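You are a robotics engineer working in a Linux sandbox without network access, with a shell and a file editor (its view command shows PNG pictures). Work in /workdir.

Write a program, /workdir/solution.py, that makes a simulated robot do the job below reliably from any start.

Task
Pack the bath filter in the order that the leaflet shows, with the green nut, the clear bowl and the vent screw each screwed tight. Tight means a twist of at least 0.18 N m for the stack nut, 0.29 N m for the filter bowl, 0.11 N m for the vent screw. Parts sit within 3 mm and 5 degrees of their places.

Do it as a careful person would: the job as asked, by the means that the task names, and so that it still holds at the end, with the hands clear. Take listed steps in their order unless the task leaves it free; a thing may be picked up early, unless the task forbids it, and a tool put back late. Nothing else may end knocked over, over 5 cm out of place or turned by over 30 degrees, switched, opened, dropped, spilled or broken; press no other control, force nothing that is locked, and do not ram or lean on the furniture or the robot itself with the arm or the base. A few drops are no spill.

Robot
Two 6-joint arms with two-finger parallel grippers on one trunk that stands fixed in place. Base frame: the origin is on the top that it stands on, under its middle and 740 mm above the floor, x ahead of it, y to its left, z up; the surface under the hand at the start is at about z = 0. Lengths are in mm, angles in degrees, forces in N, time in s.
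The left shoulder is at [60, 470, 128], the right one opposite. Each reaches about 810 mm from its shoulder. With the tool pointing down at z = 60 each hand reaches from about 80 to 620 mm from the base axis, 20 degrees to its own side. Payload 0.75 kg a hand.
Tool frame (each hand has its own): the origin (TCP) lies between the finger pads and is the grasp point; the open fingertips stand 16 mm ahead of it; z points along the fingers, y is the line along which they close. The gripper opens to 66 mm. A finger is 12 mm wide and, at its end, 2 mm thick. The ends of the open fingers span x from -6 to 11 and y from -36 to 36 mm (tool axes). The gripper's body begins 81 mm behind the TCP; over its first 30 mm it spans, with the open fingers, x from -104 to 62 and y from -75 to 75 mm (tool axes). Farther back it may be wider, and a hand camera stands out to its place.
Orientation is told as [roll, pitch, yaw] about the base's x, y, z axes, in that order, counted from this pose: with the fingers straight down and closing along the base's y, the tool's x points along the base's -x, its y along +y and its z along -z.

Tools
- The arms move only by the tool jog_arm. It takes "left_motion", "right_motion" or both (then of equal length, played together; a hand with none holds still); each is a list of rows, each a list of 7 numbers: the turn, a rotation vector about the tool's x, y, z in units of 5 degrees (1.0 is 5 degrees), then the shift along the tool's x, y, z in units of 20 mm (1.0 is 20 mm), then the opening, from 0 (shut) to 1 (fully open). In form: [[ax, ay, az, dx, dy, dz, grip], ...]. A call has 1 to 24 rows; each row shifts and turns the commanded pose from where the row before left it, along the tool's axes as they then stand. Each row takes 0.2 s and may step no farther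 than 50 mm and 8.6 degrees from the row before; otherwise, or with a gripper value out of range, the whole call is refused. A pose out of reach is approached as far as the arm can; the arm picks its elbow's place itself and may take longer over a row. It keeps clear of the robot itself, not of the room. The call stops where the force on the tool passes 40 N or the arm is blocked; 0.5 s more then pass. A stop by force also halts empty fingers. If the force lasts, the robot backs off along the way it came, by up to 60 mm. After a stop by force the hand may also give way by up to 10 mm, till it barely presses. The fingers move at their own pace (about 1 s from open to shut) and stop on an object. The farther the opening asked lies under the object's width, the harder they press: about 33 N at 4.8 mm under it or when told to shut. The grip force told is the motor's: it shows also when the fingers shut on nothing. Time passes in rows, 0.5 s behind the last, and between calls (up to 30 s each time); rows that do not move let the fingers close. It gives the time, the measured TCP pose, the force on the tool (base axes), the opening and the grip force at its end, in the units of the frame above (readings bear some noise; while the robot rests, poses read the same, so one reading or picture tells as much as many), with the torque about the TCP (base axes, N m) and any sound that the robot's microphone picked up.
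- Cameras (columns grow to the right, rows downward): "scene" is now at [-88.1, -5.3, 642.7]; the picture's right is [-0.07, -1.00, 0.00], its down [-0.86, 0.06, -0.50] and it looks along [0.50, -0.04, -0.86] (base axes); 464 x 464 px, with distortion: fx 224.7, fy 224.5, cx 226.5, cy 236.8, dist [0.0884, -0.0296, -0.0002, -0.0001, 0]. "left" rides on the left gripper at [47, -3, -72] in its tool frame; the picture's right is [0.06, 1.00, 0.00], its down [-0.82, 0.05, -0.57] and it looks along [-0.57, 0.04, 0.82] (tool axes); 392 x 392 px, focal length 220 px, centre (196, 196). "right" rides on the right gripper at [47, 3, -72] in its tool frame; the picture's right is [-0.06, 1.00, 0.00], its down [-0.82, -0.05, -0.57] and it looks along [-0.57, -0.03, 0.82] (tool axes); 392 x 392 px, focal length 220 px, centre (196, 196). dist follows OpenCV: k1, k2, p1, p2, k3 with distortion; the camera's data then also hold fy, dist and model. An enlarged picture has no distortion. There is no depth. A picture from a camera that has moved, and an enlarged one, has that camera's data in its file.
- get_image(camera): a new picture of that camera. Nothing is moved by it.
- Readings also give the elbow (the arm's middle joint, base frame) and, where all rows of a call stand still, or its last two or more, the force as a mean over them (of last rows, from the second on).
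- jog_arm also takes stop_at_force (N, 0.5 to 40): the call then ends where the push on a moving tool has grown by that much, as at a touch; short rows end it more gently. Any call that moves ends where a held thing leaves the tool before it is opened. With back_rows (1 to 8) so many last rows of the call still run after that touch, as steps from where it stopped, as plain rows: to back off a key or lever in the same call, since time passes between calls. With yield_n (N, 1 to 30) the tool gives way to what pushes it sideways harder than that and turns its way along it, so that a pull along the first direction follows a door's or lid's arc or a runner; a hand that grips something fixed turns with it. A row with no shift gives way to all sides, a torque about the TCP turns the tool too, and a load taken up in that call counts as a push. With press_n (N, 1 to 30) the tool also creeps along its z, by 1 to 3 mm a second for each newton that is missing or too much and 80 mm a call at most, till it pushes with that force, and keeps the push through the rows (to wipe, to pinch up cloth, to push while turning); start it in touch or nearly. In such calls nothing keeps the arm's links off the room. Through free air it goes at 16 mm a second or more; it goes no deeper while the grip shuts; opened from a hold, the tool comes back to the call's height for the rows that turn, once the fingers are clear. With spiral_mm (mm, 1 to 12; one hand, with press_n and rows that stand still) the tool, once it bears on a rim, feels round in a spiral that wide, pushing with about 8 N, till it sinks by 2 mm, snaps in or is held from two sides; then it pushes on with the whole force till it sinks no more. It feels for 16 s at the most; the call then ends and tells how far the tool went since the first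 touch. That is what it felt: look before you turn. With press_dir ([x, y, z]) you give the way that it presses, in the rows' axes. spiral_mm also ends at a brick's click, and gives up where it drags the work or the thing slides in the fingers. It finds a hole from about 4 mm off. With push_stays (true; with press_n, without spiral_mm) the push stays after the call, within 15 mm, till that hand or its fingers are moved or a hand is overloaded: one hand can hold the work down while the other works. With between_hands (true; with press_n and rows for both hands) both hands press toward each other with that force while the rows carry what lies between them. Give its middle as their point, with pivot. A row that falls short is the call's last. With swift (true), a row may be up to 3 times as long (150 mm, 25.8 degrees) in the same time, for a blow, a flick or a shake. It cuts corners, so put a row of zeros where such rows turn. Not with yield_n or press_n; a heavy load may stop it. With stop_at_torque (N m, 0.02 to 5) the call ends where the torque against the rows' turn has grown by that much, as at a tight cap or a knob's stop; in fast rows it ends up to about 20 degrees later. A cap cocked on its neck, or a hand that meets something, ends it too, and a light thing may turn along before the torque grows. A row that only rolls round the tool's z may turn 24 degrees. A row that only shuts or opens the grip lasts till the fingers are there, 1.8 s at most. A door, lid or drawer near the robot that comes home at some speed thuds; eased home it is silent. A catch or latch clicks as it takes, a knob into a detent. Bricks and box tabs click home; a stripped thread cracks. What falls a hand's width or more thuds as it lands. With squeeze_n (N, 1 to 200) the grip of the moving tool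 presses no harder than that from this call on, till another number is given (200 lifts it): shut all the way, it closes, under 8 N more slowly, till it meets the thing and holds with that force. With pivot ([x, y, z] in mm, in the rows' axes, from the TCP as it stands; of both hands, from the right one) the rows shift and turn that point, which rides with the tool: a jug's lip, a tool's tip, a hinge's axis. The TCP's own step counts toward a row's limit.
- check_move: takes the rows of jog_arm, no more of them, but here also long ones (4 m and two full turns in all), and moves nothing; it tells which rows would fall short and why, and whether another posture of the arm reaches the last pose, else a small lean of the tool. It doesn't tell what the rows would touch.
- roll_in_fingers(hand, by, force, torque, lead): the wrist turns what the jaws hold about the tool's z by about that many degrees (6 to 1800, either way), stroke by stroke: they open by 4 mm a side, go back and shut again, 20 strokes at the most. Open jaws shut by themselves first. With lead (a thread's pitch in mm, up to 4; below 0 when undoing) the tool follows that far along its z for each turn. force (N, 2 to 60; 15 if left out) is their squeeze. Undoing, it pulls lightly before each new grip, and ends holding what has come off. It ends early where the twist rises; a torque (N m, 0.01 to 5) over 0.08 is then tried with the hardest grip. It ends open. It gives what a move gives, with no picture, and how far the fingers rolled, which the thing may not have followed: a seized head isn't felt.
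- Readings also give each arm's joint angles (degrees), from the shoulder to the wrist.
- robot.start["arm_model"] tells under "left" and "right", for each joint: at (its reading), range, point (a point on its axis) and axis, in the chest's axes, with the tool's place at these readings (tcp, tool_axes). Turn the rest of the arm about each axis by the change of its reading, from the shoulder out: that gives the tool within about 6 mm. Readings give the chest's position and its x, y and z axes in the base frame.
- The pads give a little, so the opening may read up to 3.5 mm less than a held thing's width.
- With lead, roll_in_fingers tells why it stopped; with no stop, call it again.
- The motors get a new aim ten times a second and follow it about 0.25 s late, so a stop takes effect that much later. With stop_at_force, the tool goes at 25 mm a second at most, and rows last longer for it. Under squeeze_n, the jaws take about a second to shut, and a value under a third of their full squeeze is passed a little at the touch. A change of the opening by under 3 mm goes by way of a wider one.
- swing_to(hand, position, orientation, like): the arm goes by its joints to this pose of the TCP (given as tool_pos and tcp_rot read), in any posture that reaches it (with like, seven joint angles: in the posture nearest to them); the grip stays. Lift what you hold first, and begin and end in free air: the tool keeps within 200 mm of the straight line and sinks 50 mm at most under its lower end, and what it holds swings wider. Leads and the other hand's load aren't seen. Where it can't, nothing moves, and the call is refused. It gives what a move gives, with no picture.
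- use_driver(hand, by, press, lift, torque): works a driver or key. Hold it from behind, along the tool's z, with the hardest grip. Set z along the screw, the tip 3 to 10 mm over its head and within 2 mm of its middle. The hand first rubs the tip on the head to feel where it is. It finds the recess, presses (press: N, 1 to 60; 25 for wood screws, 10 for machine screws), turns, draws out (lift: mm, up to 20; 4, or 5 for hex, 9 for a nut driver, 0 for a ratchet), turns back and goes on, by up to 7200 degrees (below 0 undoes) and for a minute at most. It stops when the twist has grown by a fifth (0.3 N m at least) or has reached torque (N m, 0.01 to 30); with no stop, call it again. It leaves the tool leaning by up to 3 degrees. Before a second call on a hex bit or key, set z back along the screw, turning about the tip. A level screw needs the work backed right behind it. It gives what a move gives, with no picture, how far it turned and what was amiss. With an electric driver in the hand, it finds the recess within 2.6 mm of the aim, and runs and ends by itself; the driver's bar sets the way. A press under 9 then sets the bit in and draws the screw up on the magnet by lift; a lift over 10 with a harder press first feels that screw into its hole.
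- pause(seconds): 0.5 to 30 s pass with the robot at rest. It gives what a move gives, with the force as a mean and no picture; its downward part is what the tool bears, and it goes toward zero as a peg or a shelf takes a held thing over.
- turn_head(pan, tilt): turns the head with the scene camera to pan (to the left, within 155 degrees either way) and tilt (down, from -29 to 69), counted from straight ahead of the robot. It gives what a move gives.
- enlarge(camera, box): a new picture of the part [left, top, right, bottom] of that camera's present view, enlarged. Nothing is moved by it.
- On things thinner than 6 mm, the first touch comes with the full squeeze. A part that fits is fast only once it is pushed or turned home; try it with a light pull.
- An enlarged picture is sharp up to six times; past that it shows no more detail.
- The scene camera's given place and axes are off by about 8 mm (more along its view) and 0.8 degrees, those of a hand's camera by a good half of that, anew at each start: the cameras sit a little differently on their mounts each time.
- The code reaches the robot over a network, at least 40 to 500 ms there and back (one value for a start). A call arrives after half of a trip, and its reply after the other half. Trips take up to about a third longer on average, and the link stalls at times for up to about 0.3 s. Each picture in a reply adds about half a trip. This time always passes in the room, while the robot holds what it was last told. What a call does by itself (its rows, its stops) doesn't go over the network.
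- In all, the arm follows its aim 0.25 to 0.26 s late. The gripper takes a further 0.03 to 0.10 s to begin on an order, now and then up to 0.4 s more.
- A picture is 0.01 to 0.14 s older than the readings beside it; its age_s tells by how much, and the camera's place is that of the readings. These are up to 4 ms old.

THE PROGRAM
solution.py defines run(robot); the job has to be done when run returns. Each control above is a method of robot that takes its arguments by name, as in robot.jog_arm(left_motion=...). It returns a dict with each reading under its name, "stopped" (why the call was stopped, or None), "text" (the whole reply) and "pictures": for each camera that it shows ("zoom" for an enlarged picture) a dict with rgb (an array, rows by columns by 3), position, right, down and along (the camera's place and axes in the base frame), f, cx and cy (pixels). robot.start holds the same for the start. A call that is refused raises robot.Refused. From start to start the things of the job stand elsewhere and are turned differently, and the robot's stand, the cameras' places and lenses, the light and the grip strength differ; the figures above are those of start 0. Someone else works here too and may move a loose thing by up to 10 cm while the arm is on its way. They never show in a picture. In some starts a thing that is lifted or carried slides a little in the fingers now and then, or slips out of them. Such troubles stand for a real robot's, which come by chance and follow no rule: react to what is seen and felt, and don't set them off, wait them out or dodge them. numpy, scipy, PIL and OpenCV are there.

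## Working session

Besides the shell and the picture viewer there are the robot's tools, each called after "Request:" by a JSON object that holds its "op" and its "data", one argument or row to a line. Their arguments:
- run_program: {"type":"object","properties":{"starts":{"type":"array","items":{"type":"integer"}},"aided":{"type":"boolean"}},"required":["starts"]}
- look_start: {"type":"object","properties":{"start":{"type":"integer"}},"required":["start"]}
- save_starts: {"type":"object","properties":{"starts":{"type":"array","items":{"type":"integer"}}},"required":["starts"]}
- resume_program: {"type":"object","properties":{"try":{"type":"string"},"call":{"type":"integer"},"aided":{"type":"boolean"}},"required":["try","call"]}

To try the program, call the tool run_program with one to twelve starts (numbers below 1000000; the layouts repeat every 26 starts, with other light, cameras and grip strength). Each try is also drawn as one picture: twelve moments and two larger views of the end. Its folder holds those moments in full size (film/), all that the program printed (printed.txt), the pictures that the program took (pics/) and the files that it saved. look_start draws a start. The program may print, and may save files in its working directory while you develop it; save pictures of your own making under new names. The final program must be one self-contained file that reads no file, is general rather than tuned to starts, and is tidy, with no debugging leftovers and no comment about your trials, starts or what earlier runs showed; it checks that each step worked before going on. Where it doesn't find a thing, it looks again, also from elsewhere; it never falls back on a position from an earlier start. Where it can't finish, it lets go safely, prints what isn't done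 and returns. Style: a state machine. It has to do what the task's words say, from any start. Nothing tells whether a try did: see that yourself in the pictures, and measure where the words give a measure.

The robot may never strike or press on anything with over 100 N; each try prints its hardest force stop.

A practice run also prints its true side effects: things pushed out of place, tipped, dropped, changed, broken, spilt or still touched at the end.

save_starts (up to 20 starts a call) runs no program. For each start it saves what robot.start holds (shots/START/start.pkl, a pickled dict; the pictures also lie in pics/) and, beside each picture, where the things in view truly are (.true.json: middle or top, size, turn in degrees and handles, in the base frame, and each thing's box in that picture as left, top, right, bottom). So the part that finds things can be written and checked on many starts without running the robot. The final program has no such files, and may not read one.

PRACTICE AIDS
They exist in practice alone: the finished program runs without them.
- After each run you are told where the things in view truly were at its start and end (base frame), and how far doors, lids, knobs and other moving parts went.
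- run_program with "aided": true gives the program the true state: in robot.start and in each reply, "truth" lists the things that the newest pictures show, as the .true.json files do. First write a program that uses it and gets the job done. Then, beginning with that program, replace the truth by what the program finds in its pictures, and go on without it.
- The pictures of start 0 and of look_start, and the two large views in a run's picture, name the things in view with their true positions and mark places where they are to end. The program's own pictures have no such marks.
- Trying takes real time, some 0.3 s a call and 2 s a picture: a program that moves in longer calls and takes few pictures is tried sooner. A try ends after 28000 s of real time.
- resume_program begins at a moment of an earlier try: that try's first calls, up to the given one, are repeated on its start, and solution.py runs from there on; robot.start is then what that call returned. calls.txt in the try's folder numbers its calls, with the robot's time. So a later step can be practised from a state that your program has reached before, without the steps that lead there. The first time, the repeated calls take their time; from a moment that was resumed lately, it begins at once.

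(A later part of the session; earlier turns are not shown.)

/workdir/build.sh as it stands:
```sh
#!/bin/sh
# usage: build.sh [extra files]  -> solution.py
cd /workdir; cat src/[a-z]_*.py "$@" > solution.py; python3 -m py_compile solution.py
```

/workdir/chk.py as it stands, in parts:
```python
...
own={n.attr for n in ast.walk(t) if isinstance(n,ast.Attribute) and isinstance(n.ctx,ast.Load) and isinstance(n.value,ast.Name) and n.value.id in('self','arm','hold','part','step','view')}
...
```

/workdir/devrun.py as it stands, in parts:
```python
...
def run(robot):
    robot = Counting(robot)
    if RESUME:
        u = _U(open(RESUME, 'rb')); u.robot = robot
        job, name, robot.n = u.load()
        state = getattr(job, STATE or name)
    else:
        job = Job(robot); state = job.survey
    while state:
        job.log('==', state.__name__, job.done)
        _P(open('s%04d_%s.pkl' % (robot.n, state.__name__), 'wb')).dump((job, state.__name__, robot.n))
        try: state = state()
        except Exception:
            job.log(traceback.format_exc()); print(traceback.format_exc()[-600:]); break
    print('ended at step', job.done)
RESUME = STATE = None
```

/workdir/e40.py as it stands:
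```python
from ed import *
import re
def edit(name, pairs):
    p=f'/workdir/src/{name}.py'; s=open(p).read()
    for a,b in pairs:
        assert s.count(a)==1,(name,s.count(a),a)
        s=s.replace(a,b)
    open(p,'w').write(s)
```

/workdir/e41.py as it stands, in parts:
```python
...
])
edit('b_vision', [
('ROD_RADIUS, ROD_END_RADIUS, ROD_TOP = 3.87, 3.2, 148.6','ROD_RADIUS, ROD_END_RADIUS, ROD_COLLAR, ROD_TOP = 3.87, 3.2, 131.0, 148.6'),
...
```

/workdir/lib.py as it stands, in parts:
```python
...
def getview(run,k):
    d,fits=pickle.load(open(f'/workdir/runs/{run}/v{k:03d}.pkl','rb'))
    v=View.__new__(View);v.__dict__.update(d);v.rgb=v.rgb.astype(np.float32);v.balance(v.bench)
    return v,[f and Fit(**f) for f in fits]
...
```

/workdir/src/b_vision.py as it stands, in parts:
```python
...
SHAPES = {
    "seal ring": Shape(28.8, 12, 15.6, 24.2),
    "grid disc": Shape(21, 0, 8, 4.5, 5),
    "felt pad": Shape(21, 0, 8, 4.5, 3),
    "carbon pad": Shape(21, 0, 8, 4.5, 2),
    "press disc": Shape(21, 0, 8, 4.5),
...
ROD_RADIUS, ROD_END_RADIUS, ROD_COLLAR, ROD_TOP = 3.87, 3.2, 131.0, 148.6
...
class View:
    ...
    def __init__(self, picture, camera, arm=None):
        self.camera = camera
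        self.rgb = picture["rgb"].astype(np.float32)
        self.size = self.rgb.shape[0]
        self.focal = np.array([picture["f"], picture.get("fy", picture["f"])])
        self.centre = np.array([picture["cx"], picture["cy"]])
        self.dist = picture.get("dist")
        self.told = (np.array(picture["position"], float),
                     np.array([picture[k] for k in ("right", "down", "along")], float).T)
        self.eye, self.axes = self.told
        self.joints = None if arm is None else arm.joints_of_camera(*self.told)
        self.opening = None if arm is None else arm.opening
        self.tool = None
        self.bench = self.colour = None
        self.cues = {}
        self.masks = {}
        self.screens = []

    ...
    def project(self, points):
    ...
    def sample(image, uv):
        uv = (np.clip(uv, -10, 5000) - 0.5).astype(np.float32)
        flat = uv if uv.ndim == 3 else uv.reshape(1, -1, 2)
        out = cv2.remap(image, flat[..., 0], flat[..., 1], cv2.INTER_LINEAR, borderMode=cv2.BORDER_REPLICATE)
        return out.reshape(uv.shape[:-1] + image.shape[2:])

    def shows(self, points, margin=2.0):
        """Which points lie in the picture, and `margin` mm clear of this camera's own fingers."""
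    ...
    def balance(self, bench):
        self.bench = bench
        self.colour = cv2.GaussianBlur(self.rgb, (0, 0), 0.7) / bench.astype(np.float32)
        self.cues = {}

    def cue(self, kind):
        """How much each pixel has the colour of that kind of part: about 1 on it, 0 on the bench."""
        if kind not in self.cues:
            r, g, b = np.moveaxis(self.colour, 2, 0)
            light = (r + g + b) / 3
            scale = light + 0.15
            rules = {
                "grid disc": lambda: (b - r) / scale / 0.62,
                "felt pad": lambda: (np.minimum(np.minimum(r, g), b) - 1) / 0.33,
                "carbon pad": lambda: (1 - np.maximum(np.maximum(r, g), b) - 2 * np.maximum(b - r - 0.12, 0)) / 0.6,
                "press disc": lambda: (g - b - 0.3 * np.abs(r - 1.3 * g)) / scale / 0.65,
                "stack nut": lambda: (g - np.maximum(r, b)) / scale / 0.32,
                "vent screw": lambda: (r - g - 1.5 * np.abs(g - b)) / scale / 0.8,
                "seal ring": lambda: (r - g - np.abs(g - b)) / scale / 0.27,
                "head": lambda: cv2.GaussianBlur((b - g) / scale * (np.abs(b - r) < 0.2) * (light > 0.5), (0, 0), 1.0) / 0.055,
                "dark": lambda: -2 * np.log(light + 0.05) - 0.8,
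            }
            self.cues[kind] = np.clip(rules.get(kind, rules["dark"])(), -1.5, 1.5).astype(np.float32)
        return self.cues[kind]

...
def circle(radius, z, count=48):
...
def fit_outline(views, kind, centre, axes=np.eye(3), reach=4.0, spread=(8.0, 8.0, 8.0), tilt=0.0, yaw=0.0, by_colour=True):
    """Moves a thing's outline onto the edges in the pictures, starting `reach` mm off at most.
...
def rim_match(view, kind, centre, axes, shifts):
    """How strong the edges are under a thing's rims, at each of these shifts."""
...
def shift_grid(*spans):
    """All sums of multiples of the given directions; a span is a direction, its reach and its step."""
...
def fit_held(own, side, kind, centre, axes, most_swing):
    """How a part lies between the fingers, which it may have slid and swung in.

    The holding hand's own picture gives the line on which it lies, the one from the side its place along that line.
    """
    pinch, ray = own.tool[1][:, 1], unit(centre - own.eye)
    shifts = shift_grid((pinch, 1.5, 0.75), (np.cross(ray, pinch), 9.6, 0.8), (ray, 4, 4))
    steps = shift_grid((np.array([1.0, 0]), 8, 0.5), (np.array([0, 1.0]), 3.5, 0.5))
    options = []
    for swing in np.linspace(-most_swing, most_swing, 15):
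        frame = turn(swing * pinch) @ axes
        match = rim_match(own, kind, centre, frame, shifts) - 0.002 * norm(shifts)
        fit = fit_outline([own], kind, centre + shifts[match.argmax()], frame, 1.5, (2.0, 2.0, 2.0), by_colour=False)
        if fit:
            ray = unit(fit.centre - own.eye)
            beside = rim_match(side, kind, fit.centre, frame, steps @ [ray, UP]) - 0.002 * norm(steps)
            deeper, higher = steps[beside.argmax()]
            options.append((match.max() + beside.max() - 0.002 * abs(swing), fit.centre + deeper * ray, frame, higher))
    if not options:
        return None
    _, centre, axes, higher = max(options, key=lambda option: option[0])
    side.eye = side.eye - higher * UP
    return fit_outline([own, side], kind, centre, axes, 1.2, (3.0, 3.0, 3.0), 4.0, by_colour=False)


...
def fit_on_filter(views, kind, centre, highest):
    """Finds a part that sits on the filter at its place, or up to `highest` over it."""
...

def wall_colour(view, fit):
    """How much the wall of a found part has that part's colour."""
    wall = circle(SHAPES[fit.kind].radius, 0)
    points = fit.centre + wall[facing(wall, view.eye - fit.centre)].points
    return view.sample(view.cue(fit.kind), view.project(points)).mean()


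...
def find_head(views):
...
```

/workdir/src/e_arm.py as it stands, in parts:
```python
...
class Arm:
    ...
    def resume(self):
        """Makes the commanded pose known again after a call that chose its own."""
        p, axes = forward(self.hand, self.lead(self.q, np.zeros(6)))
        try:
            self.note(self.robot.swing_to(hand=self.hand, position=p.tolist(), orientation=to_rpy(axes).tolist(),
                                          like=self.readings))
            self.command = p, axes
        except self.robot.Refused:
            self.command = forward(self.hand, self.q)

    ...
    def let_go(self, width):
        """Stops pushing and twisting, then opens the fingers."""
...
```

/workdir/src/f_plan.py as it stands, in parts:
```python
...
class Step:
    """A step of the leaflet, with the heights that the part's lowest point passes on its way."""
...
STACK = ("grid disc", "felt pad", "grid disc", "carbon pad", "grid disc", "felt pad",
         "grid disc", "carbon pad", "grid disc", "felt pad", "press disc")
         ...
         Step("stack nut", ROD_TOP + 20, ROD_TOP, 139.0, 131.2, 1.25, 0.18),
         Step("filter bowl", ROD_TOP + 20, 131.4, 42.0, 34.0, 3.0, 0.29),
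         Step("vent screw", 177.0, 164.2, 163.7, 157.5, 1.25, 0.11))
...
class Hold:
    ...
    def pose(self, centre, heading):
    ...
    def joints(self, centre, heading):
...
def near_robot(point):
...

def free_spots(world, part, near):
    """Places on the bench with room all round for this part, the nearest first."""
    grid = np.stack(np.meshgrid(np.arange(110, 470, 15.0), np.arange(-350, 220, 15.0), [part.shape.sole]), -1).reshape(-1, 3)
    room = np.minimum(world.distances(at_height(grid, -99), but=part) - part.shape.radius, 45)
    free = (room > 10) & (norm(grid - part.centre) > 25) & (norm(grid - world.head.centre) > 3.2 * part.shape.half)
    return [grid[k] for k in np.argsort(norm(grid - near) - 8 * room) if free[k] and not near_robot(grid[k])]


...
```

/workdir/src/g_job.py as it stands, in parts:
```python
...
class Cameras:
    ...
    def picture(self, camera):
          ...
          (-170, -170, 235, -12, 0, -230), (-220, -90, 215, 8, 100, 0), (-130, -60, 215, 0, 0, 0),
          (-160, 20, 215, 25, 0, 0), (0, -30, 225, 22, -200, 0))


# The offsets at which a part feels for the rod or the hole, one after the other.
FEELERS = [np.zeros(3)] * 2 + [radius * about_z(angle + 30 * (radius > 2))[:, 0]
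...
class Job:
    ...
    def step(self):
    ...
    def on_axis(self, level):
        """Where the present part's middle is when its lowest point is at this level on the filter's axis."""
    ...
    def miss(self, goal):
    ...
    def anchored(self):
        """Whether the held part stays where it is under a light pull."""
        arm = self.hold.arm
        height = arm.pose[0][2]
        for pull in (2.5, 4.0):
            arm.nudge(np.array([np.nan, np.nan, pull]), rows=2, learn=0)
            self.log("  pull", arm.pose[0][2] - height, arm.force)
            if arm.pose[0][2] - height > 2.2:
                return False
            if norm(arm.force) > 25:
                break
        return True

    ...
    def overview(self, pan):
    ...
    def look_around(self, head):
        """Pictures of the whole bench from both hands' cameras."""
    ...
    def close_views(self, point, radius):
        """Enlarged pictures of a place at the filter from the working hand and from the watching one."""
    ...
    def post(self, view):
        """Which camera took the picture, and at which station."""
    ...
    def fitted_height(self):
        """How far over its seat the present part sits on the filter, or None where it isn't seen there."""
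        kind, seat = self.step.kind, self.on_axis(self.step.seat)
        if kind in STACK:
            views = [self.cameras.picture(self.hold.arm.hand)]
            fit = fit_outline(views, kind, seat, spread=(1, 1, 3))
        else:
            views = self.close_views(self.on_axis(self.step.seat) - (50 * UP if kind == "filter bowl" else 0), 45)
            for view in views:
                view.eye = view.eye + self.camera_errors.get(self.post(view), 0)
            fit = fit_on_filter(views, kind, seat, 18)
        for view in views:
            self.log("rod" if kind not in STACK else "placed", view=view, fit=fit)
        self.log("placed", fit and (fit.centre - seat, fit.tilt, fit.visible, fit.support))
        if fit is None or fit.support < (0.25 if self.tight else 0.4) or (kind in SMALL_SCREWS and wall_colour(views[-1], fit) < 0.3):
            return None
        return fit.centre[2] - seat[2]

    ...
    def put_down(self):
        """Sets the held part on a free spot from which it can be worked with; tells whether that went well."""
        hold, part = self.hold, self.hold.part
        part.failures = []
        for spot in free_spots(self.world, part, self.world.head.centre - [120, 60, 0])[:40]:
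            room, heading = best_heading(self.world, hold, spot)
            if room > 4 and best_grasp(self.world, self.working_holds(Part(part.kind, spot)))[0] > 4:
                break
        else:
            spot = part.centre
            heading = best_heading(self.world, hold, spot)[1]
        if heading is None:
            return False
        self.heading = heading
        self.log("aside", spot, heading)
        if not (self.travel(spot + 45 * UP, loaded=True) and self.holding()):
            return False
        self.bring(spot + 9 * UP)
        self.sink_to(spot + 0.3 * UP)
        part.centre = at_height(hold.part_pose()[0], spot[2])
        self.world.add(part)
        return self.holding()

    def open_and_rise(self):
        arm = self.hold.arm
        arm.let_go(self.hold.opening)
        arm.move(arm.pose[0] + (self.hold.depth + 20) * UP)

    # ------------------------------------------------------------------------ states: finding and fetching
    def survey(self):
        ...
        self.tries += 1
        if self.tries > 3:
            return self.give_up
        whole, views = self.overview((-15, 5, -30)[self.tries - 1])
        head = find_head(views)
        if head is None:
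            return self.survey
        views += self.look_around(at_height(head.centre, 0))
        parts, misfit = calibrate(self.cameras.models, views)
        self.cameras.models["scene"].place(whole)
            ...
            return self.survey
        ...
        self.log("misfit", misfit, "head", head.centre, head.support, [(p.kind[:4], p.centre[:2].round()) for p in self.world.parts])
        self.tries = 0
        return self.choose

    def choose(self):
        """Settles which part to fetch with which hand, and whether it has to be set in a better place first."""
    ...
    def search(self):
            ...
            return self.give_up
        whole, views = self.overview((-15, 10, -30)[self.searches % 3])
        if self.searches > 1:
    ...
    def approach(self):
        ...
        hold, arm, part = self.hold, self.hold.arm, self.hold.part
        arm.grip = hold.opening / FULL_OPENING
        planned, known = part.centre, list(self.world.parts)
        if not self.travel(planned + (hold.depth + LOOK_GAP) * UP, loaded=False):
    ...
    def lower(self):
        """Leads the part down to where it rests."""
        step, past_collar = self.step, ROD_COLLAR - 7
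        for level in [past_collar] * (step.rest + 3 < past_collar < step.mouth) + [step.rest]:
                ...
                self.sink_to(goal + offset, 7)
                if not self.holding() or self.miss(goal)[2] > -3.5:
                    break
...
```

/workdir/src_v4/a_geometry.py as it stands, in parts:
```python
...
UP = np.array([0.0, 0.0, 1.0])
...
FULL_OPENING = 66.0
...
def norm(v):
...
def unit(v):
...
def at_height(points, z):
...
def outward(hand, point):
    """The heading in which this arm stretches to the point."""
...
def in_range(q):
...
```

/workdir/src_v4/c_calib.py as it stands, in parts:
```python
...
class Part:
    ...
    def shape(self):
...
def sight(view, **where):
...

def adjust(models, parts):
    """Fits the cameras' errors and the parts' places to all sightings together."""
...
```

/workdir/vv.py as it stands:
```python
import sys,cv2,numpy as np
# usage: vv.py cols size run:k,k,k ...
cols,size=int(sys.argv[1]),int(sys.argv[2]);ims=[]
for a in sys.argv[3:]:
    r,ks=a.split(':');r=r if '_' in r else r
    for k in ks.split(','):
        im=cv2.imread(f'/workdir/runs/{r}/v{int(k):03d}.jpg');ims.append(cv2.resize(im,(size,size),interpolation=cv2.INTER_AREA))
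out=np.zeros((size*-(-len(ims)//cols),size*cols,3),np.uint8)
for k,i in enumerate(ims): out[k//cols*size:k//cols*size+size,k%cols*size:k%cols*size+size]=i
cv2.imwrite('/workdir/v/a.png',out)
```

```bash
cd /workdir && show(){ awk -v a=$2 -v b=$3 '$1>=a && $1<=b' runs/$1/log.txt | grep -v " rod" | cut -c1-170; awk -v a=$4 -v b=$3 '$1>=a && $1<=b' runs/$1/replies.txt | sed -E -e 's/(right|left)_//g' -e 's/tcp_rot=\[[^]]*\]//' -e 's/moment=\[[^]]*\]//' -e 's/grip_force=[0-9.]*//' | cut -c1-200; echo; }; show 040_start6 213 224 218; show 040_start17 276 288 283; show 040_start15 527 540 535; show 040_start6 666 672 667;  show 040_start13 500 512 506
```

```text
 213    0.0   error right [ 0.59 -0.5   0.53]
 213    0.0   error left [-0.25 -0.17  2.43]
 213    0.0 held 37.80 ([2.21 0.15 2.45], 1.37, 0.66, 0.63)
 213    0.0 == insert 4
 215  329.2   sink [ 0.19 -0.17 -0.64]
 215  329.2   centre [ 0.19 -0.17 -0.64]
 216  330.8 entered [-0.1  -0.65  6.55]
 216  330.8 == lower 4
 217  332.2   sink [-0.74  0.03 -2.8 ]
 218  333.0   sink [-0.82  0.01 -2.89]
 220 STOP jog_arm stopped in row 7 (right hand): the force on the tool passed its limit at 49 N (the readings are from after the stop); the commanded pose is now the meas
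 220  335.8   sink [ -0.81  -0.07 -57.2 ]
 223  339.9   sink [-0.17 -1.84 -0.13]
 223  339.9 == release 4
218 jog_arm {'motion': 1} tool_pos=[359.1, 5.3, 149.5]  force=[5.4, 9.7, 3.8]  width=37.8  joint angles=[58.8, 24.5, 0.0, 74.5, -3.3, 55.3, 2.7]
219 jog_arm {'motion': 1} tool_pos=[359.0, 5.2, 149.5]  force=[5.5, 8.3, 4.0]  width=37.8  joint angles=[58.8, 24.5, 0.0, 74.5, -3.3, 55.4, 2.7]
220 jog_arm {'motion': 9} tool_pos=[358.5, 4.9, 147.5]  force=[-3.8, -7.1, -3.7]  width=37.8  joint angles=[58.7, 23.2, 0.0, 77.7, -3.1, 51.2, 2.8]
221 swing_to {'hand': 'right', 'position': [359.1334797804077, 6.448803822068925, 161.433884897262], 'orientation': [-1.8646001185589456, -29.655679872355083, 57.77824744354341], 'like': [58.7, 23.2, 
222 jog_arm {'motion': 1} tool_pos=[359.1, 5.5, 150.4]  force=[-6.9, -13.2, -3.0]  width=37.8  joint angles=[58.8, 24.7, 0.0, 73.9, -3.2, 56.1, 2.3]
223 jog_arm {'motion': 9} tool_pos=[358.2, 6.4, 90.2]  force=[1.2, 4.5, 6.0]  width=37.8  joint angles=[58.8, 27.8, 0.0, 80.7, -3.2, 46.4, 2.8]
224 jog_arm {'motion': 1} tool_pos=[358.3, 6.3, 89.9]  force=[-3.4, -5.3, -3.3]  width=37.8  joint angles=[58.7, 27.8, 0.0, 80.7, -3.1, 46.3, 2.9]

 276    0.0   error left [-0.11 -0.06 -0.72]
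 276    0.0   error right [-0.39  0.29 -0.08]
 276    0.0 held 38.20 ([ 0.14  0.35 -0.28], 0.17, 0.67, 0.85)
 276    0.0 == insert 6
 278  422.6   sink [-1.07 -1.51 -0.96]
 279  423.4   sink [-0.68 -1.63 -0.05]
 279  423.4   centre [-0.68 -1.63 -0.05]
 280  424.3   centre [-0.24 -0.09  0.27]
 281  425.9 entered [-0.79  0.02  3.24]
 281  425.9 == lower 6
 282  427.2   sink [-0.68 -0.53 -3.07]
 283  428.0   sink [-0.63 -0.43 -3.09]
 285 STOP jog_arm stopped in row 7 (left hand): the force on the tool passed its limit at 48 N (the readings are from after the stop); the commanded pose is now the measu
 285  431.1   sink [ -1.51  -0.33 -42.47]
 288  434.8   sink [-0.26  0.38 -0.53]
 288  434.8 == release 6
283 jog_arm {'motion': 1} tool_pos=[366.7, -42.5, 140.9]  force=[1.8, -4.7, 2.7]  width=38.2  joint angles=[59.6, 35.4, 0.0, 56.8, -1.5, 65.7, 3.0]
284 jog_arm {'motion': 1} tool_pos=[366.7, -42.5, 140.9]  force=[6.9, -13.3, 4.9]  width=38.2  joint angles=[59.6, 35.4, 0.0, 56.9, -1.5, 65.7, 3.0]
285 jog_arm {'motion': 7} tool_pos=[366.5, -42.9, 139.3]  force=[0.6, 0.8, 0.0]  width=37.8  joint angles=[59.5, 33.3, 0.0, 61.6, -1.4, 60.2, 3.4]
286 swing_to {'hand': 'left', 'position': [367.209116579882, -44.06047811064563, 154.83504781869888], 'orientation': [-0.2137316241304617, -26.88356023724882, -56.40295723722589], 'like': [59.5, 33.3,
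287 jog_arm {'motion': 1} tool_pos=[367.4, -43.0, 141.2]  force=[-11.1, 17.9, -4.7]  width=37.8  joint angles=[59.5, 36.1, 0.0, 55.6, -1.4, 66.8, 3.2]
288 jog_arm {'motion': 7} tool_pos=[366.8, -42.6, 98.0]  force=[5.0, -7.4, 11.8]  width=37.8  joint angles=[59.5, 36.8, 0.0, 62.7, -1.5, 58.7, 3.3]

 527    0.0   error right None
 527    0.0   error left [-1.38 -0.83 -0.02]
 527    0.0 held 53.70 ([-4.09 -1.46 -7.92], 1.73, 0.66, 0.45)
 527    0.0 == insert 13
 529 1086.3   sink [-0.34 -1.88  0.32]
 529 1086.3   centre [-0.34 -1.88  0.32]
 530 1087.4   centre [-0.52  0.78  0.52]
 531 1088.6   centre [ 0.93 -1.17  1.27]
 532 1089.7   centre [-0.88 -1.01  1.5 ]
 533 1090.8   centre [-0.94 -0.94  2.2 ]
 535 1093.9 entered [ 0.63 -0.05  5.17]
 535 1093.9 == lower 13
 536 1095.0   sink [ 0.43 -0.88 -0.24]
 537 STOP jog_arm stopped in row 11 (right hand): the force on the tool passed its limit at 40 N (the readings are from after the stop); the commanded pose is now the mea
 537 1098.0   sink [ -3.49   0.03 -22.15]
 540 1102.1   sink [ -7.15  -1.58 -22.21]
535 jog_arm {'motion': 5} tool_pos=[369.8, -56.4, 215.5]  force=[4.0, 5.1, 5.1]  width=53.5  joint angles=[53.4, 17.3, 0.0, 71.6, -0.7, 70.4, -0.6]
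536 jog_arm {'motion': 1} tool_pos=[369.3, -55.8, 214.0]  force=[6.3, 8.8, 0.1]  width=53.5  joint angles=[53.4, 17.3, 0.0, 71.9, -0.5, 70.1, -0.6]
537 jog_arm {'motion': 12} tool_pos=[371.9, -53.2, 153.8]  force=[-0.3, -2.5, -6.8]  width=53.5  joint angles=[53.4, 18.6, 0.0, 81.7, -0.6, 58.3, -0.7]
538 swing_to {'hand': 'right', 'position': [373.11862547788496, -51.32673612858528, 166.39579702996969], 'orientation': [-0.9603318428759423, -22.95207686667207, 54.45315516897083], 'like': [53.4, 18.
539 jog_arm {'motion': 1} tool_pos=[372.0, -52.8, 155.2]  force=[-7.9, -11.4, -4.5]  width=53.5  joint angles=[53.4, 19.1, 0.0, 80.6, -0.6, 59.6, -0.8]
540 jog_arm {'motion': 4} tool_pos=[373.4, -50.0, 153.5]  force=[1.5, 3.3, 24.4]  width=53.6  joint angles=[53.4, 18.0, 0.0, 83.3, -0.5, 54.9, -1.2]

 666 1151.4 entered [-0.4  -0.09  0.77]
 666 1151.4 == start_thread 14
 669 1160.7   pull 0.05 [ 0.3  2.7 -1.6]
 670 STOP jog_arm stopped in row 2 (right hand): the force on the tool passed its limit at 40 N (the readings are from after the stop); the commanded pose is now the meas
 670 1162.3   pull 0.04 [ 7.2 11.   6.4]
 670 1162.3 started 150.42 0.58 [-0.04 -0.58  0.55] True 0.03
 670 1162.3 == screw 14
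667 jog_arm {'motion': 24, 'stop_at_torque': 0.3} tool_pos=[361.4, 6.8, 187.3]  force=[9.4, 15.0, 4.3]  width=22.8  joint angles=[58.7, 40.3, 0.0, 37.1, -2.7, 93.4, 143.9]
668 jog_arm {'motion': 1, 'stop_at_torque': 0.3} tool_pos=[361.4, 6.9, 187.2]  force=[14.4, 23.2, 9.3]  width=22.8  joint angles=[58.7, 40.2, 0.0, 37.3, -2.7, 93.3, 150.1]
669 jog_arm {'motion': 2} tool_pos=[361.4, 6.8, 187.2]  force=[0.3, 2.7, -1.6]  width=22.5  joint angles=[58.7, 40.7, 0.0, 36.2, -2.7, 94.1, 150.3]
670 jog_arm {'motion': 2} tool_pos=[361.5, 7.0, 187.1]  force=[7.2, 11.0, 6.4]  width=22.5  joint angles=[58.6, 41.7, 0.0, 34.3, -2.6, 95.6, 150.4]
671 swing_to {'hand': 'right', 'position': [361.5925893396132, 6.944740035551288, 202.10750184095383], 'orientation': [7.301918997928119, 7.485488869133932, -91.9297886961989], 'like': [58.6, 41.7, 0.
672 jog_arm {'motion': 1} tool_pos=[361.4, 6.9, 187.2]  force=[-12.6, -22.2, -20.7]  width=22.5  joint angles=[58.6, 41.7, 0.0, 34.4, -2.6, 95.6, 150.5]

 500    0.0   error right [ 0.26 -0.24 -0.23]
 500    0.0   error left [-0.71 -0.42 -0.35]
 500    0.0 held 40.80 ([-5.55  0.2  -4.6 ], 1.30, 0.84, 0.49)
 500    0.0 == insert 11
 502  730.0   sink [-1.56  0.42 -3.73]
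 503  730.9   sink [0.68 0.5  0.95]
 503  730.9   centre [0.68 0.5  0.95]
 504  731.8   centre [0.35 1.34 0.58]
 505  732.6   centre [-1.21  0.09 -0.07]
 506  733.5   centre [-0.1   0.45  0.91]
 507  735.2 entered [1.06 0.25 8.95]
 507  735.2 == lower 11
 508 STOP jog_arm stopped in row 3 (right hand): the held thing left the tool; the commanded pose is now the measured one
 508  736.5   sink [ 1.45  0.4  -5.79]
 508  736.5 == release 11
 512  741.3 == inspect 11
506 jog_arm {'motion': 1} tool_pos=[363.1, -43.0, 177.4]  force=[7.2, 9.5, 1.5]  width=40.8  joint angles=[55.8, 15.4, 0.0, 83.5, -3.7, 54.4, 2.6]
507 jog_arm {'motion': 5} tool_pos=[362.0, -43.8, 165.4]  force=[6.6, 10.7, 2.5]  width=40.8  joint angles=[55.8, 15.4, 0.0, 86.0, -3.7, 51.6, 2.6]
508 jog_arm {'motion': 3} tool_pos=[361.9, -44.2, 155.6]  force=[3.1, 5.3, -2.9]  width=7.5  joint angles=[55.7, 15.8, 0.0, 87.2, -3.4, 50.1, 2.5]
509 swing_to {'hand': 'right', 'position': [361.30711811624496, -43.153262494948905, 168.66903261251375], 'orientation': [-2.680871151960139, -28.7954319598317, 55.44689955445934], 'like': [55.7, 15.8
510 jog_arm {'motion': 1} tool_pos=[361.8, -44.1, 155.6]  force=[6.5, 7.2, 2.8]  width=7.3  joint angles=[55.8, 15.8, 0.0, 87.2, -3.9, 50.1, 3.3]
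511 jog_arm {'motion': 1} tool_pos=[360.9, -43.3, 155.6]  force=[1.9, 4.1, -0.2] mean force=[3.29, 4.67, 0.27]  width=53.8  joint angles=[55.9, 15.8, 0.0, 87.2, -3.9, 50.1, 2.9]
512 jog_arm {'motion': 4} tool_pos=[349.2, -60.1, 197.1]  force=[0.4, 2.5, -6.7]  width=53.8  joint angles=[55.9, 10.5, 0.0, 86.6, -3.2, 56.0, 2.5]
```

```bash
cd /workdir && awk '$1>=515 && $1<=572' runs/040_start15/log.txt | cut -c1-170; for d in runs/037* runs/040*; do echo -n "$(basename $d) "; awk '$3=="=="{st=$5} st==13 && ($3=="held"||$3=="error"||$3=="entered"||($3=="rod"&&$4~/^\[v/)){ $1="";$2=""; printf "%s |", $0}' $d/log.txt | tr -s ' ' | cut -c1-230; echo; done
```

```text
 515    0.0 look ([ 3.24  1.87 -4.82], 0.33, 1.00) () [v70]
 515    0.0 == grasp 13
 517    0.0 rod ([-0.03  0.01 -0.19], 0.60, 0.73) [v71]
 518 1065.5   sink [-0.87 -0.63  2.42]
 518 1065.5   centre [-0.87 -0.63  2.42]
 518 1065.5 force [2.6 0.4 4.3]
 519 1067.8 shut 55.10 [-1.01 -0.8   3.06]
 520 1070.2 == carry 13
 521 1074.8 == align 13
 527    0.0   error right None
 527    0.0   error left [-1.38 -0.83 -0.02]
 527    0.0 rod [v72]
 527    0.0 rod [v73]
 527    0.0 held 53.70 ([-4.09 -1.46 -7.92], 1.73, 0.66, 0.45)
 527    0.0 == insert 13
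 529 1086.3   sink [-0.34 -1.88  0.32]
 529 1086.3   centre [-0.34 -1.88  0.32]
 530 1087.4   centre [-0.52  0.78  0.52]
 531 1088.6   centre [ 0.93 -1.17  1.27]
 532 1089.7   centre [-0.88 -1.01  1.5 ]
 533 1090.8   centre [-0.94 -0.94  2.2 ]
 535 1093.9 entered [ 0.63 -0.05  5.17]
 535 1093.9 == lower 13
 536 1095.0   sink [ 0.43 -0.88 -0.24]
 537 STOP jog_arm stopped in row 11 (right hand): the force on the tool passed its limit at 40 N (the readings are from after the stop); the commanded pose is now the mea
 537 1098.0   sink [ -3.49   0.03 -22.15]
 540 1102.1   sink [ -7.15  -1.58 -22.21]
 542 1105.0   sink [ -4.75   0.82 -21.71]
 544 1107.9   sink [ -5.77   0.27 -21.51]
 546 1110.8   sink [ -4.32   0.14 -21.59]
 548 1113.6   sink [ -5.94   0.64 -21.26]
 550 1116.7   sink [ -3.97  -1.64 -20.75]
 551 1117.8 == screw 13
 556 1130.1   regrip [1.79 2.1  0.9 ] [  53.52   35.93   53.25   -0.96   94.37 -150.18]
 557 1131.6   regrip [ 1.14  1.26 -1.85] [  53.54   35.92   52.73   -1.01   94.59 -149.96]
 558 1133.1   regrip [ 0.62  0.93 -2.28] [  53.5    35.94   52.61   -0.98   94.55 -149.99]
 561 1144.6 stroke 40.50 149.46 0.05 53.50 [ -0.14  -0.3  139.29]
 561 1144.6 == screw 13
 567 1161.6   regrip [1.08 1.36 3.57] [  53.46   36.01   54.09   -0.83   93.27 -150.12]
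 568 1163.1   regrip [0.98 1.16 1.97] [  53.46   36.07   53.67   -0.83   93.62 -150.12]
 569 1164.7   regrip [ 0.24  0.42 -0.87] [  53.45   36.13   53.02   -0.85   93.99 -150.13]
 572 1176.5 stroke 38.01 149.42 0.08 53.50 [  0.07  -0.4  135.54]
 572 1176.5 == screw 13
037_start0  error right None | error left [ 0.35 0.21 -0.58] | rod [v80] | rod [v81] | held 53.90 ([-0.68 -0.54 6.41], 1.37, 0.58, 0.48) | entered [-0.46 0.05 8.17] | rod [v82] | rod [v83] |

037_start1 
037_start11  error right None | error left [ 0.2 0.12 -0.48] | rod [v82] | rod [v83] | held 53.40 ([-0.84 -0.48 4.08], 0.94, 0.58, 0.61) | entered [-0.42 -0.37 5.35] | rod [v84] | rod [v85] |

037_start14  error right None | error left [-0.52 -0.28 0.64] | rod [v74] | rod [v75] | held 54.70 ([1.81 0.06 7.16], 0.22, 0.55, 0.49) | entered [ 0.47 -0.06 9.96] | rod [v76] | rod [v77] |

037_start2  error right None | error left [ 0.23 0.13 -0.06] | rod [v80] | rod [v81] | held 55.00 ([-0.27 -0.4 1.86], 1.35, 0.58, 0.53) | entered [-0.13 -1.57 5.57] | rod [v82] | rod [v83] |

037_start22  error right None | error left [-0.76 -0.43 -0.52] | rod [v113] | rod [v114] | held 55.20 ([ 1.35 -0.31 2.46], 0.44, 0.59, 0.60) | entered [-0.37 -1.07 6.39] | rod [v115] | rod [v116] |

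037_start3  error right None | error left [-0.09 -0.05 -0.06] | rod [v79] | rod [v80] | held 55.10 ([-1.16 0.04 1.89], 0.56, 0.58, 0.52) | entered [0.34 0.6 9.37] | rod [v81] | rod [v82] |

037_start8  error right None | error left [-0.42 -0.28 0.74] | rod [v122] | rod [v123] | held 54.50 ([-0.8 0.49 4.96], 0.31, 0.58, 0.62) | entered [-0.3 0.28 8.33] | rod [v124] | rod [v125] |

040_start1  error right None | error left [ 0.16 0.06 -0.4 ] | rod [v77] | rod [v78] | held 54.60 ([-0.9 0.5 5.73], 0.50, 0.58, 0.55) | entered [ 0.11 -0.02 6.63] | rod [v79] | rod [v80] |

040_start10  error right None | error left [-0.67 -0.41 -0.37] | rod [v76] | rod [v77] | held 54.80 ([-2.54 0.63 1.82], 1.14, 0.54, 0.47) | entered [-0.03 0.17 6.71] | rod [v78] | rod [v79] |

040_start12 
040_start13  error right None | error left [-0.92 -0.54 -0.19] | rod [v82] | rod [v83] | held 54.90 ([ 0.28 -0.49 4.8 ], 0.68, 0.58, 0.57) | entered [ 0.73 -0.4 8.01] | rod [v84] | rod [v85] |

040_start15  error right None | error left [-1.38 -0.83 -0.02] | rod [v72] | rod [v73] | held 53.70 ([-4.09 -1.46 -7.92], 1.73, 0.66, 0.45) | entered [ 0.63 -0.05 5.17] | rod [v74] | rod [v75] |

040_start16  error right None | error left [0.37 0.15 0.07] | rod [v76] | rod [v77] | held 54.90 ([-1.22 -0.26 2.84], 0.25, 0.58, 0.56) | entered [ 0.33 -0.22 6.91] | rod [v78] | rod [v79] |

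040_start17 
040_start18 
040_start4 
040_start6  error right None | error left [-0.38 -0.25 -0.07] | rod [v74] | rod [v75] | held 53.50 ([-0. -0.48 5.1 ], 0.44, 0.57, 0.53) | entered [-0.04 -0.65 5.06] | rod [v76] | rod [v77] |

040_start7  error right None | error left [-0.09 -0.05 -0.12] | rod [v74] | rod [v75] | held 53.70 ([-1.43 -0.26 5. ], 0.08, 0.56, 0.54) | entered [-0.31 0.52 6.47] | rod [v76] | rod [v77] |

040_start9  error right None | error left [-2.37 -1.3 0.59] | rod [v74] | rod [v75] | held 54.10 ([ 0.76 -0.74 4. ], 0.48, 0.57, 0.47) | entered [-0.31 -0.28 5.53] | rod [v76] | rod [v77] |
```

```bash
cd /workdir && python3 vv.py 3 440 040_start15:72,73,71 040_start6:74,75,73
```

```text
(no output)
```

View /workdir/v/a.png

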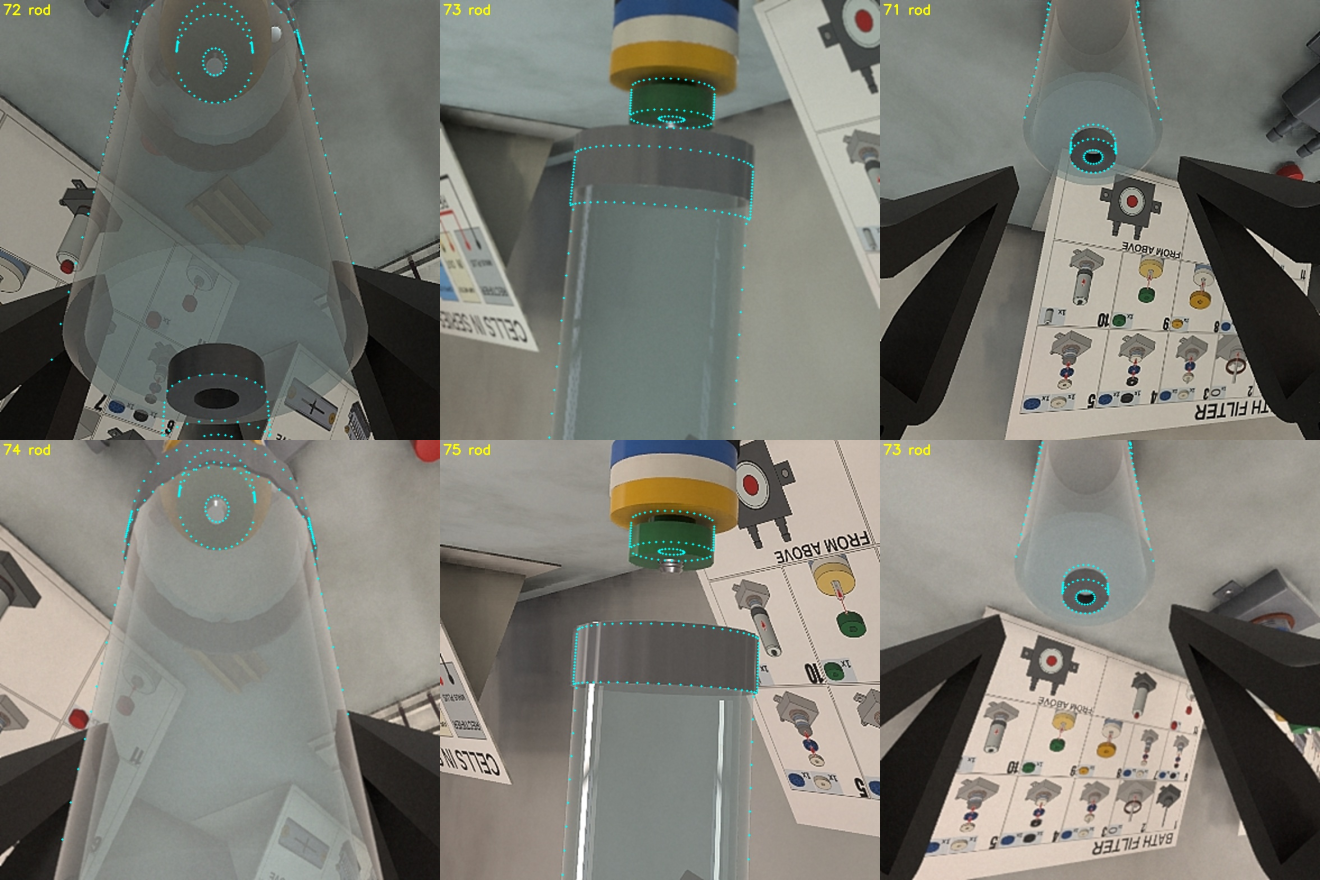

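```bash
cd /workdir && cat > e42.py <<'EOF'
from e40 import edit
edit('b_vision', [
('self.rgb = picture["rgb"].astype(np.float32)','self.rgb = np.array(picture["rgb"], np.uint8)'),
('''        return out.reshape(uv.shape[:-1] + image.shape[2:])''','''        return out.reshape(uv.shape[:-1] + image.shape[2:]).astype(np.float32, copy=False)'''),
('cv2.GaussianBlur(self.rgb, (0, 0), 0.7) / bench.astype(np.float32)','cv2.GaussianBlur(self.rgb.astype(np.float32), (0, 0), 0.7) / bench.astype(np.float32)'),
('''            self.cues[kind] = np.clip(rules.get(kind, rules["dark"])(), -1.5, 1.5).astype(np.float32)''',
 '''            self.cues = {kind: np.clip(rules.get(kind, rules["dark"])(), -1.5, 1.5).astype(np.float32)}'''),
('''def wall_colour(''','''def disc_on_top(view, centre):
    """The kind of disc whose colour shows where the top of a disc with this middle would be."""
    face = centre + np.vstack([circle(radius, SHAPES["felt pad"].half, 24).points for radius in (8, 13, 18)])
    pixels = view.project(face[view.shows(face)])
    if len(pixels) < 12:
        return None
    coloured = ("grid disc", "carbon pad", "press disc")
    return next((kind for kind in coloured if np.median(view.sample(view.cue(kind), pixels)) > 0.5), "felt pad")


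def wall_colour('''),
('''    pinch, ray = own.tool[1][:, 1], unit(centre - own.eye)
''','''    pinch = own.tool[1][:, 1]
    if kind == "filter bowl":
        slides = shift_grid((np.cross(pinch, UP), 8, 1), (UP, 20, 1)) - 8 * UP
        centre = centre + slides[rim_match(side, kind, centre, axes, slides).argmax()]
    ray = unit(centre - own.eye)
'''),
])
edit('c_calib', [
('''def adjust(''','''def middle_of_work(views):
    """Where the head stands or, while that is hidden, the middle of the loose parts; None if neither shows."""
    head = find_head(views)
    spots = [head.centre] if head else [sighting.spot() for view in views for sighting in sight(view)]
    return at_height(np.median(spots, axis=0), 0) if spots else None


def adjust('''),
])
edit('e_arm', [
('"""Makes the commanded pose known again after a call that chose its own."""','"""Makes the commanded pose known again; it is lost at a stop, and drifts over many calls."""'),
])
edit('f_plan', [
('Step("filter bowl", ROD_TOP + 20,','Step("filter bowl", ROD_TOP + 28,'),
('''def free_spots(world, part, near):
    """Places on the bench with room all round for this part, the nearest first."""
''','''def free_spots(world, part, keep_off):
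    """Places on the bench with room all round for this part, `keep_off` from the head or more; the handiest first."""
'''),
('''(norm(grid - world.head.centre) > 3.2 * part.shape.half)
    return [grid[k] for k in np.argsort(norm(grid - near) - 8 * room) if free[k] and not near_robot(grid[k])]
''','''(norm((grid - world.head.centre)[:, :2]) > keep_off)
    order = np.argsort(norm(grid - world.head.centre + [120, 60, 0]) - 8 * room)
    return [grid[k] for k in order if free[k] and not near_robot(grid[k])]
'''),
])
edit('g_job', [
('''        if kind in STACK:
            views = [self.cameras.picture(self.hold.arm.hand)]
            fit = fit_outline(views, kind, seat, spread=(1, 1, 3))
        else:
            views = self.close_views(self.on_axis(self.step.seat) - (50 * UP if kind == "filter bowl" else 0), 45)
            for view in views:
                view.eye = view.eye + self.camera_errors.get(self.post(view), 0)
            fit = fit_on_filter(views, kind, seat, 18)
        for view in views:
            self.log("rod" if kind not in STACK else "placed", view=view, fit=fit)
''','''        if kind in STACK:
            view = self.cameras.picture(self.hold.arm.hand)
            self.log("top", disc_on_top(view, seat), view=view)
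            return 0.0 if disc_on_top(view, seat) == kind else None
        views = self.close_views(seat - (50 * UP if kind == "filter bowl" else 0), 45)
        for view in views:
            view.eye = view.eye + self.camera_errors.get(self.post(view), 0)
        fit = fit_on_filter(views, kind, seat, 18)
        self.log("rod", view=views[0], fit=fit)
        self.log("rod", view=views[1], fit=fit)
'''),
('''        for spot in free_spots(self.world, part, self.world.head.centre - [120, 60, 0])[:40]:
''','''        spots = [spot for spot in free_spots(self.world, part, 0 if part.kind == self.step.kind else 190)
                 if in_range(hold.joints(spot + 45 * UP, outward(hold.arm.hand, spot)))]
        for spot in spots[:80]:
'''),
('''        if self.tries > 3:
            return self.give_up
        whole, views = self.overview((-15, 5, -30)[self.tries - 1])
        head = find_head(views)
        if head is None:
            return self.survey
        views += self.look_around(at_height(head.centre, 0))
''','''        if self.tries > 4:
            return self.give_up
        whole, views = self.overview(PANS[(self.tries - 1) % len(PANS)])
        middle = self.world.head.centre if self.world else middle_of_work(views)
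        if middle is None:
            return self.survey
        views += self.look_around(middle)
'''),
('''        self.tries = 0
        return self.choose

    def choose''','''        if norm(head.centre - middle) > 50:
            return self.survey
        self.tries = 0
        return self.choose

    def choose'''),
('self.overview((-15, 10, -30)[self.searches % 3])','self.overview(PANS[self.searches % len(PANS)])'),
('''(-160, 20, 215, 25, 0, 0), (0, -30, 225, 22, -200, 0))

''','''(-160, 20, 215, 25, 0, 0), (0, -30, 225, 22, -200, 0))
# Where the scene camera turns for one overview after another.
PANS = (-15, 8, -30)
'''),
('''        arm.grip = hold.opening / FULL_OPENING
        planned,''','''        arm.resume()
        arm.grip = hold.opening / FULL_OPENING
        planned,'''),
('''        arm.let_go(self.hold.opening)
        pinch = self.world.head.centre + (self.level''','''        arm.let_go(self.hold.opening)
        arm.resume()
        pinch = self.world.head.centre + (self.level'''),
('self.step, ROD_COLLAR - 7','self.step, ROD_COLLAR - 11'),
('self.miss(goal)[2] > -3.5:','self.miss(goal)[2] > -2.8:'),
('for pull in (2.5, 4.0):','for pull in (2.0, 3.2):'),
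('arm.pose[0][2] - height > 2.2:','arm.pose[0][2] - height > 1.5:'),
])
s=open('/workdir/devrun.py').read()
s=s.replace("    print('ended at step', job.done)","    import resource\n    print('ended at step', job.done, 'peak MB', resource.getrusage(0).ru_maxrss // 1024, 'cpu', int(resource.getrusage(0).ru_utime))")
open('/workdir/devrun.py','w').write(s)
s=open('/workdir/lib.py').read()
s=s.replace("v.rgb=v.rgb.astype(np.float32);","")
open('/workdir/lib.py','w').write(s)
EOF
python3 e42.py && ./build.sh devrun.py && python3 chk.py; cat tm.py; sed -n '/def measures/,$p' lib.py
```

```text
undefined set()
unused ['persistent_id', 'persistent_load']
unknown attrs {'__dict__'}
unused attrs set()
from lib import *
import types
def one(m):
    job,own,side,centre,axes,ks=m
    job.close_views=lambda *a:[own,side]; job.hold.part_pose=lambda:(centre,axes); job.camera_errors={}
    logs=[]; job.log=lambda *a,**k: logs.append(a)
    fit=job.measure()
    errs=[a[2] for a in logs if a[0]=='  error']
    return fit,errs
if __name__=='__main__':
    ims=[]
    for run in sys.argv[2:]:
        for m in measures(run):
            job,own,side,centre,axes,ks=m
            if sys.argv[1]!='all' and job.step.kind[:4] not in sys.argv[1]: continue
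            fit,errs=one(m)
            print(run,ks[0],job.step.kind[:5],fit and ((fit.centre-centre)@about_z(job.heading),round(fit.tilt,1),round(fit.visible,2),round(fit.support,2)),*errs)
            lm=Fit(*job.landmark(),job.world.head.axes,1,1)
            for v in (own,side): ims.append(cv2.resize(draw(v,[rimpts(v,f) for f in (fit,lm) if f],2),(330,330),interpolation=cv2.INTER_AREA))
    tile(ims[:24],4)
def measures(run):
    """(job, own, side, centre, axes) for each logged measure."""
    import re
    L=open(f'/workdir/runs/{run}/log.txt').read().split('\n');out=[]
    for i,l in enumerate(L):
        if '== align' in l and i+5<len(L):
            ks=[int(re.search(r'\[v(\d+)\]',x).group(1)) for x in L[i+1:i+7] if ' rod [v' in x]
            if len(ks)<2: continue
            job=_U(open(f'/workdir/runs/{run}/s{int(l.split()[0]):04d}_align.pkl','rb')).load()[0]
            vs=[getview(run,k)[0] for k in ks[:2]]
            for v in vs:
                ax=v.axes;job.cameras.models[v.camera].place(v);v.axes=ax
            p,axes=vs[0].tool
            stack=[c for c in job.world.fitted if c[0]==21]
            for v in vs: v.screens=[fingers(p,axes,vs[0].opening),solid([(BOSS_RADIUS-2,0,BOSS_TOP-2),*stack[-1:]],job.world.head.centre)]
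            out.append((job,vs[0],vs[1],p+axes@job.hold.seat,axes@job.hold.attitude.T,ks))
    return out
def rimpts(v,f):
    o=rims(f.kind,(v.eye-f.centre)@f.axes);P=f.centre+o.points@f.axes.T;return P[v.unscreened(P)]
```

```bash
cd /workdir && python3 tm.py filt 037_start0 037_start14 037_start2 037_start8 040_start1 040_start10 040_start13 040_start15 040_start16 040_start6 040_start7 040_start9
```

```text
037_start0 80 filte (array([-1.44, -0.42,  7.19]), np.float64(1.1), 0.58, np.float64(0.41)) None [ 0.35  0.21 -0.58]
037_start14 74 filte (array([-0.21,  0.18,  6.64]), np.float64(0.4), 0.57, np.float64(0.53)) None [-0.52 -0.28  0.64]
037_start2 80 filte (array([ 0.24, -0.44,  1.87]), np.float64(1.4), 0.59, np.float64(0.51)) None [ 0.23  0.13 -0.06]
037_start8 122 filte (array([-0.32,  0.37,  4.85]), np.float64(0.4), 0.58, np.float64(0.64)) None [-0.42 -0.28  0.74]
040_start1 77 filte (array([-0.54,  0.32,  5.48]), np.float64(0.5), 0.58, np.float64(0.56)) None [ 0.16  0.06 -0.4 ]
040_start10 76 filte (array([-2.41,  0.07,  0.62]), np.float64(1.0), 0.54, np.float64(0.43)) None [-0.67 -0.41 -0.37]
040_start13 82 filte (array([ 0.59, -0.13,  3.65]), np.float64(0.7), 0.59, np.float64(0.55)) None [-0.92 -0.54 -0.19]
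040_start15 72 filte (array([ -3.38,   0.11, -15.48]), np.float64(1.3), 0.73, np.float64(0.51)) None [-1.38 -0.83 -0.02]
040_start16 76 filte (array([-0.28, -0.52,  1.71]), np.float64(0.4), 0.58, np.float64(0.54)) None [0.37 0.15 0.07]
040_start6 74 filte (array([0.49, 0.65, 4.36]), np.float64(0.2), 0.57, np.float64(0.52)) None [-0.38 -0.25 -0.07]
040_start7 74 filte (array([-0.76, -0.31,  3.01]), np.float64(0.3), 0.56, np.float64(0.56)) None [-0.09 -0.05 -0.12]
040_start9 74 filte (array([ 0.97, -0.24,  5.23]), np.float64(0.2), 0.58, np.float64(0.4)) None [-2.37 -1.3   0.59]
```

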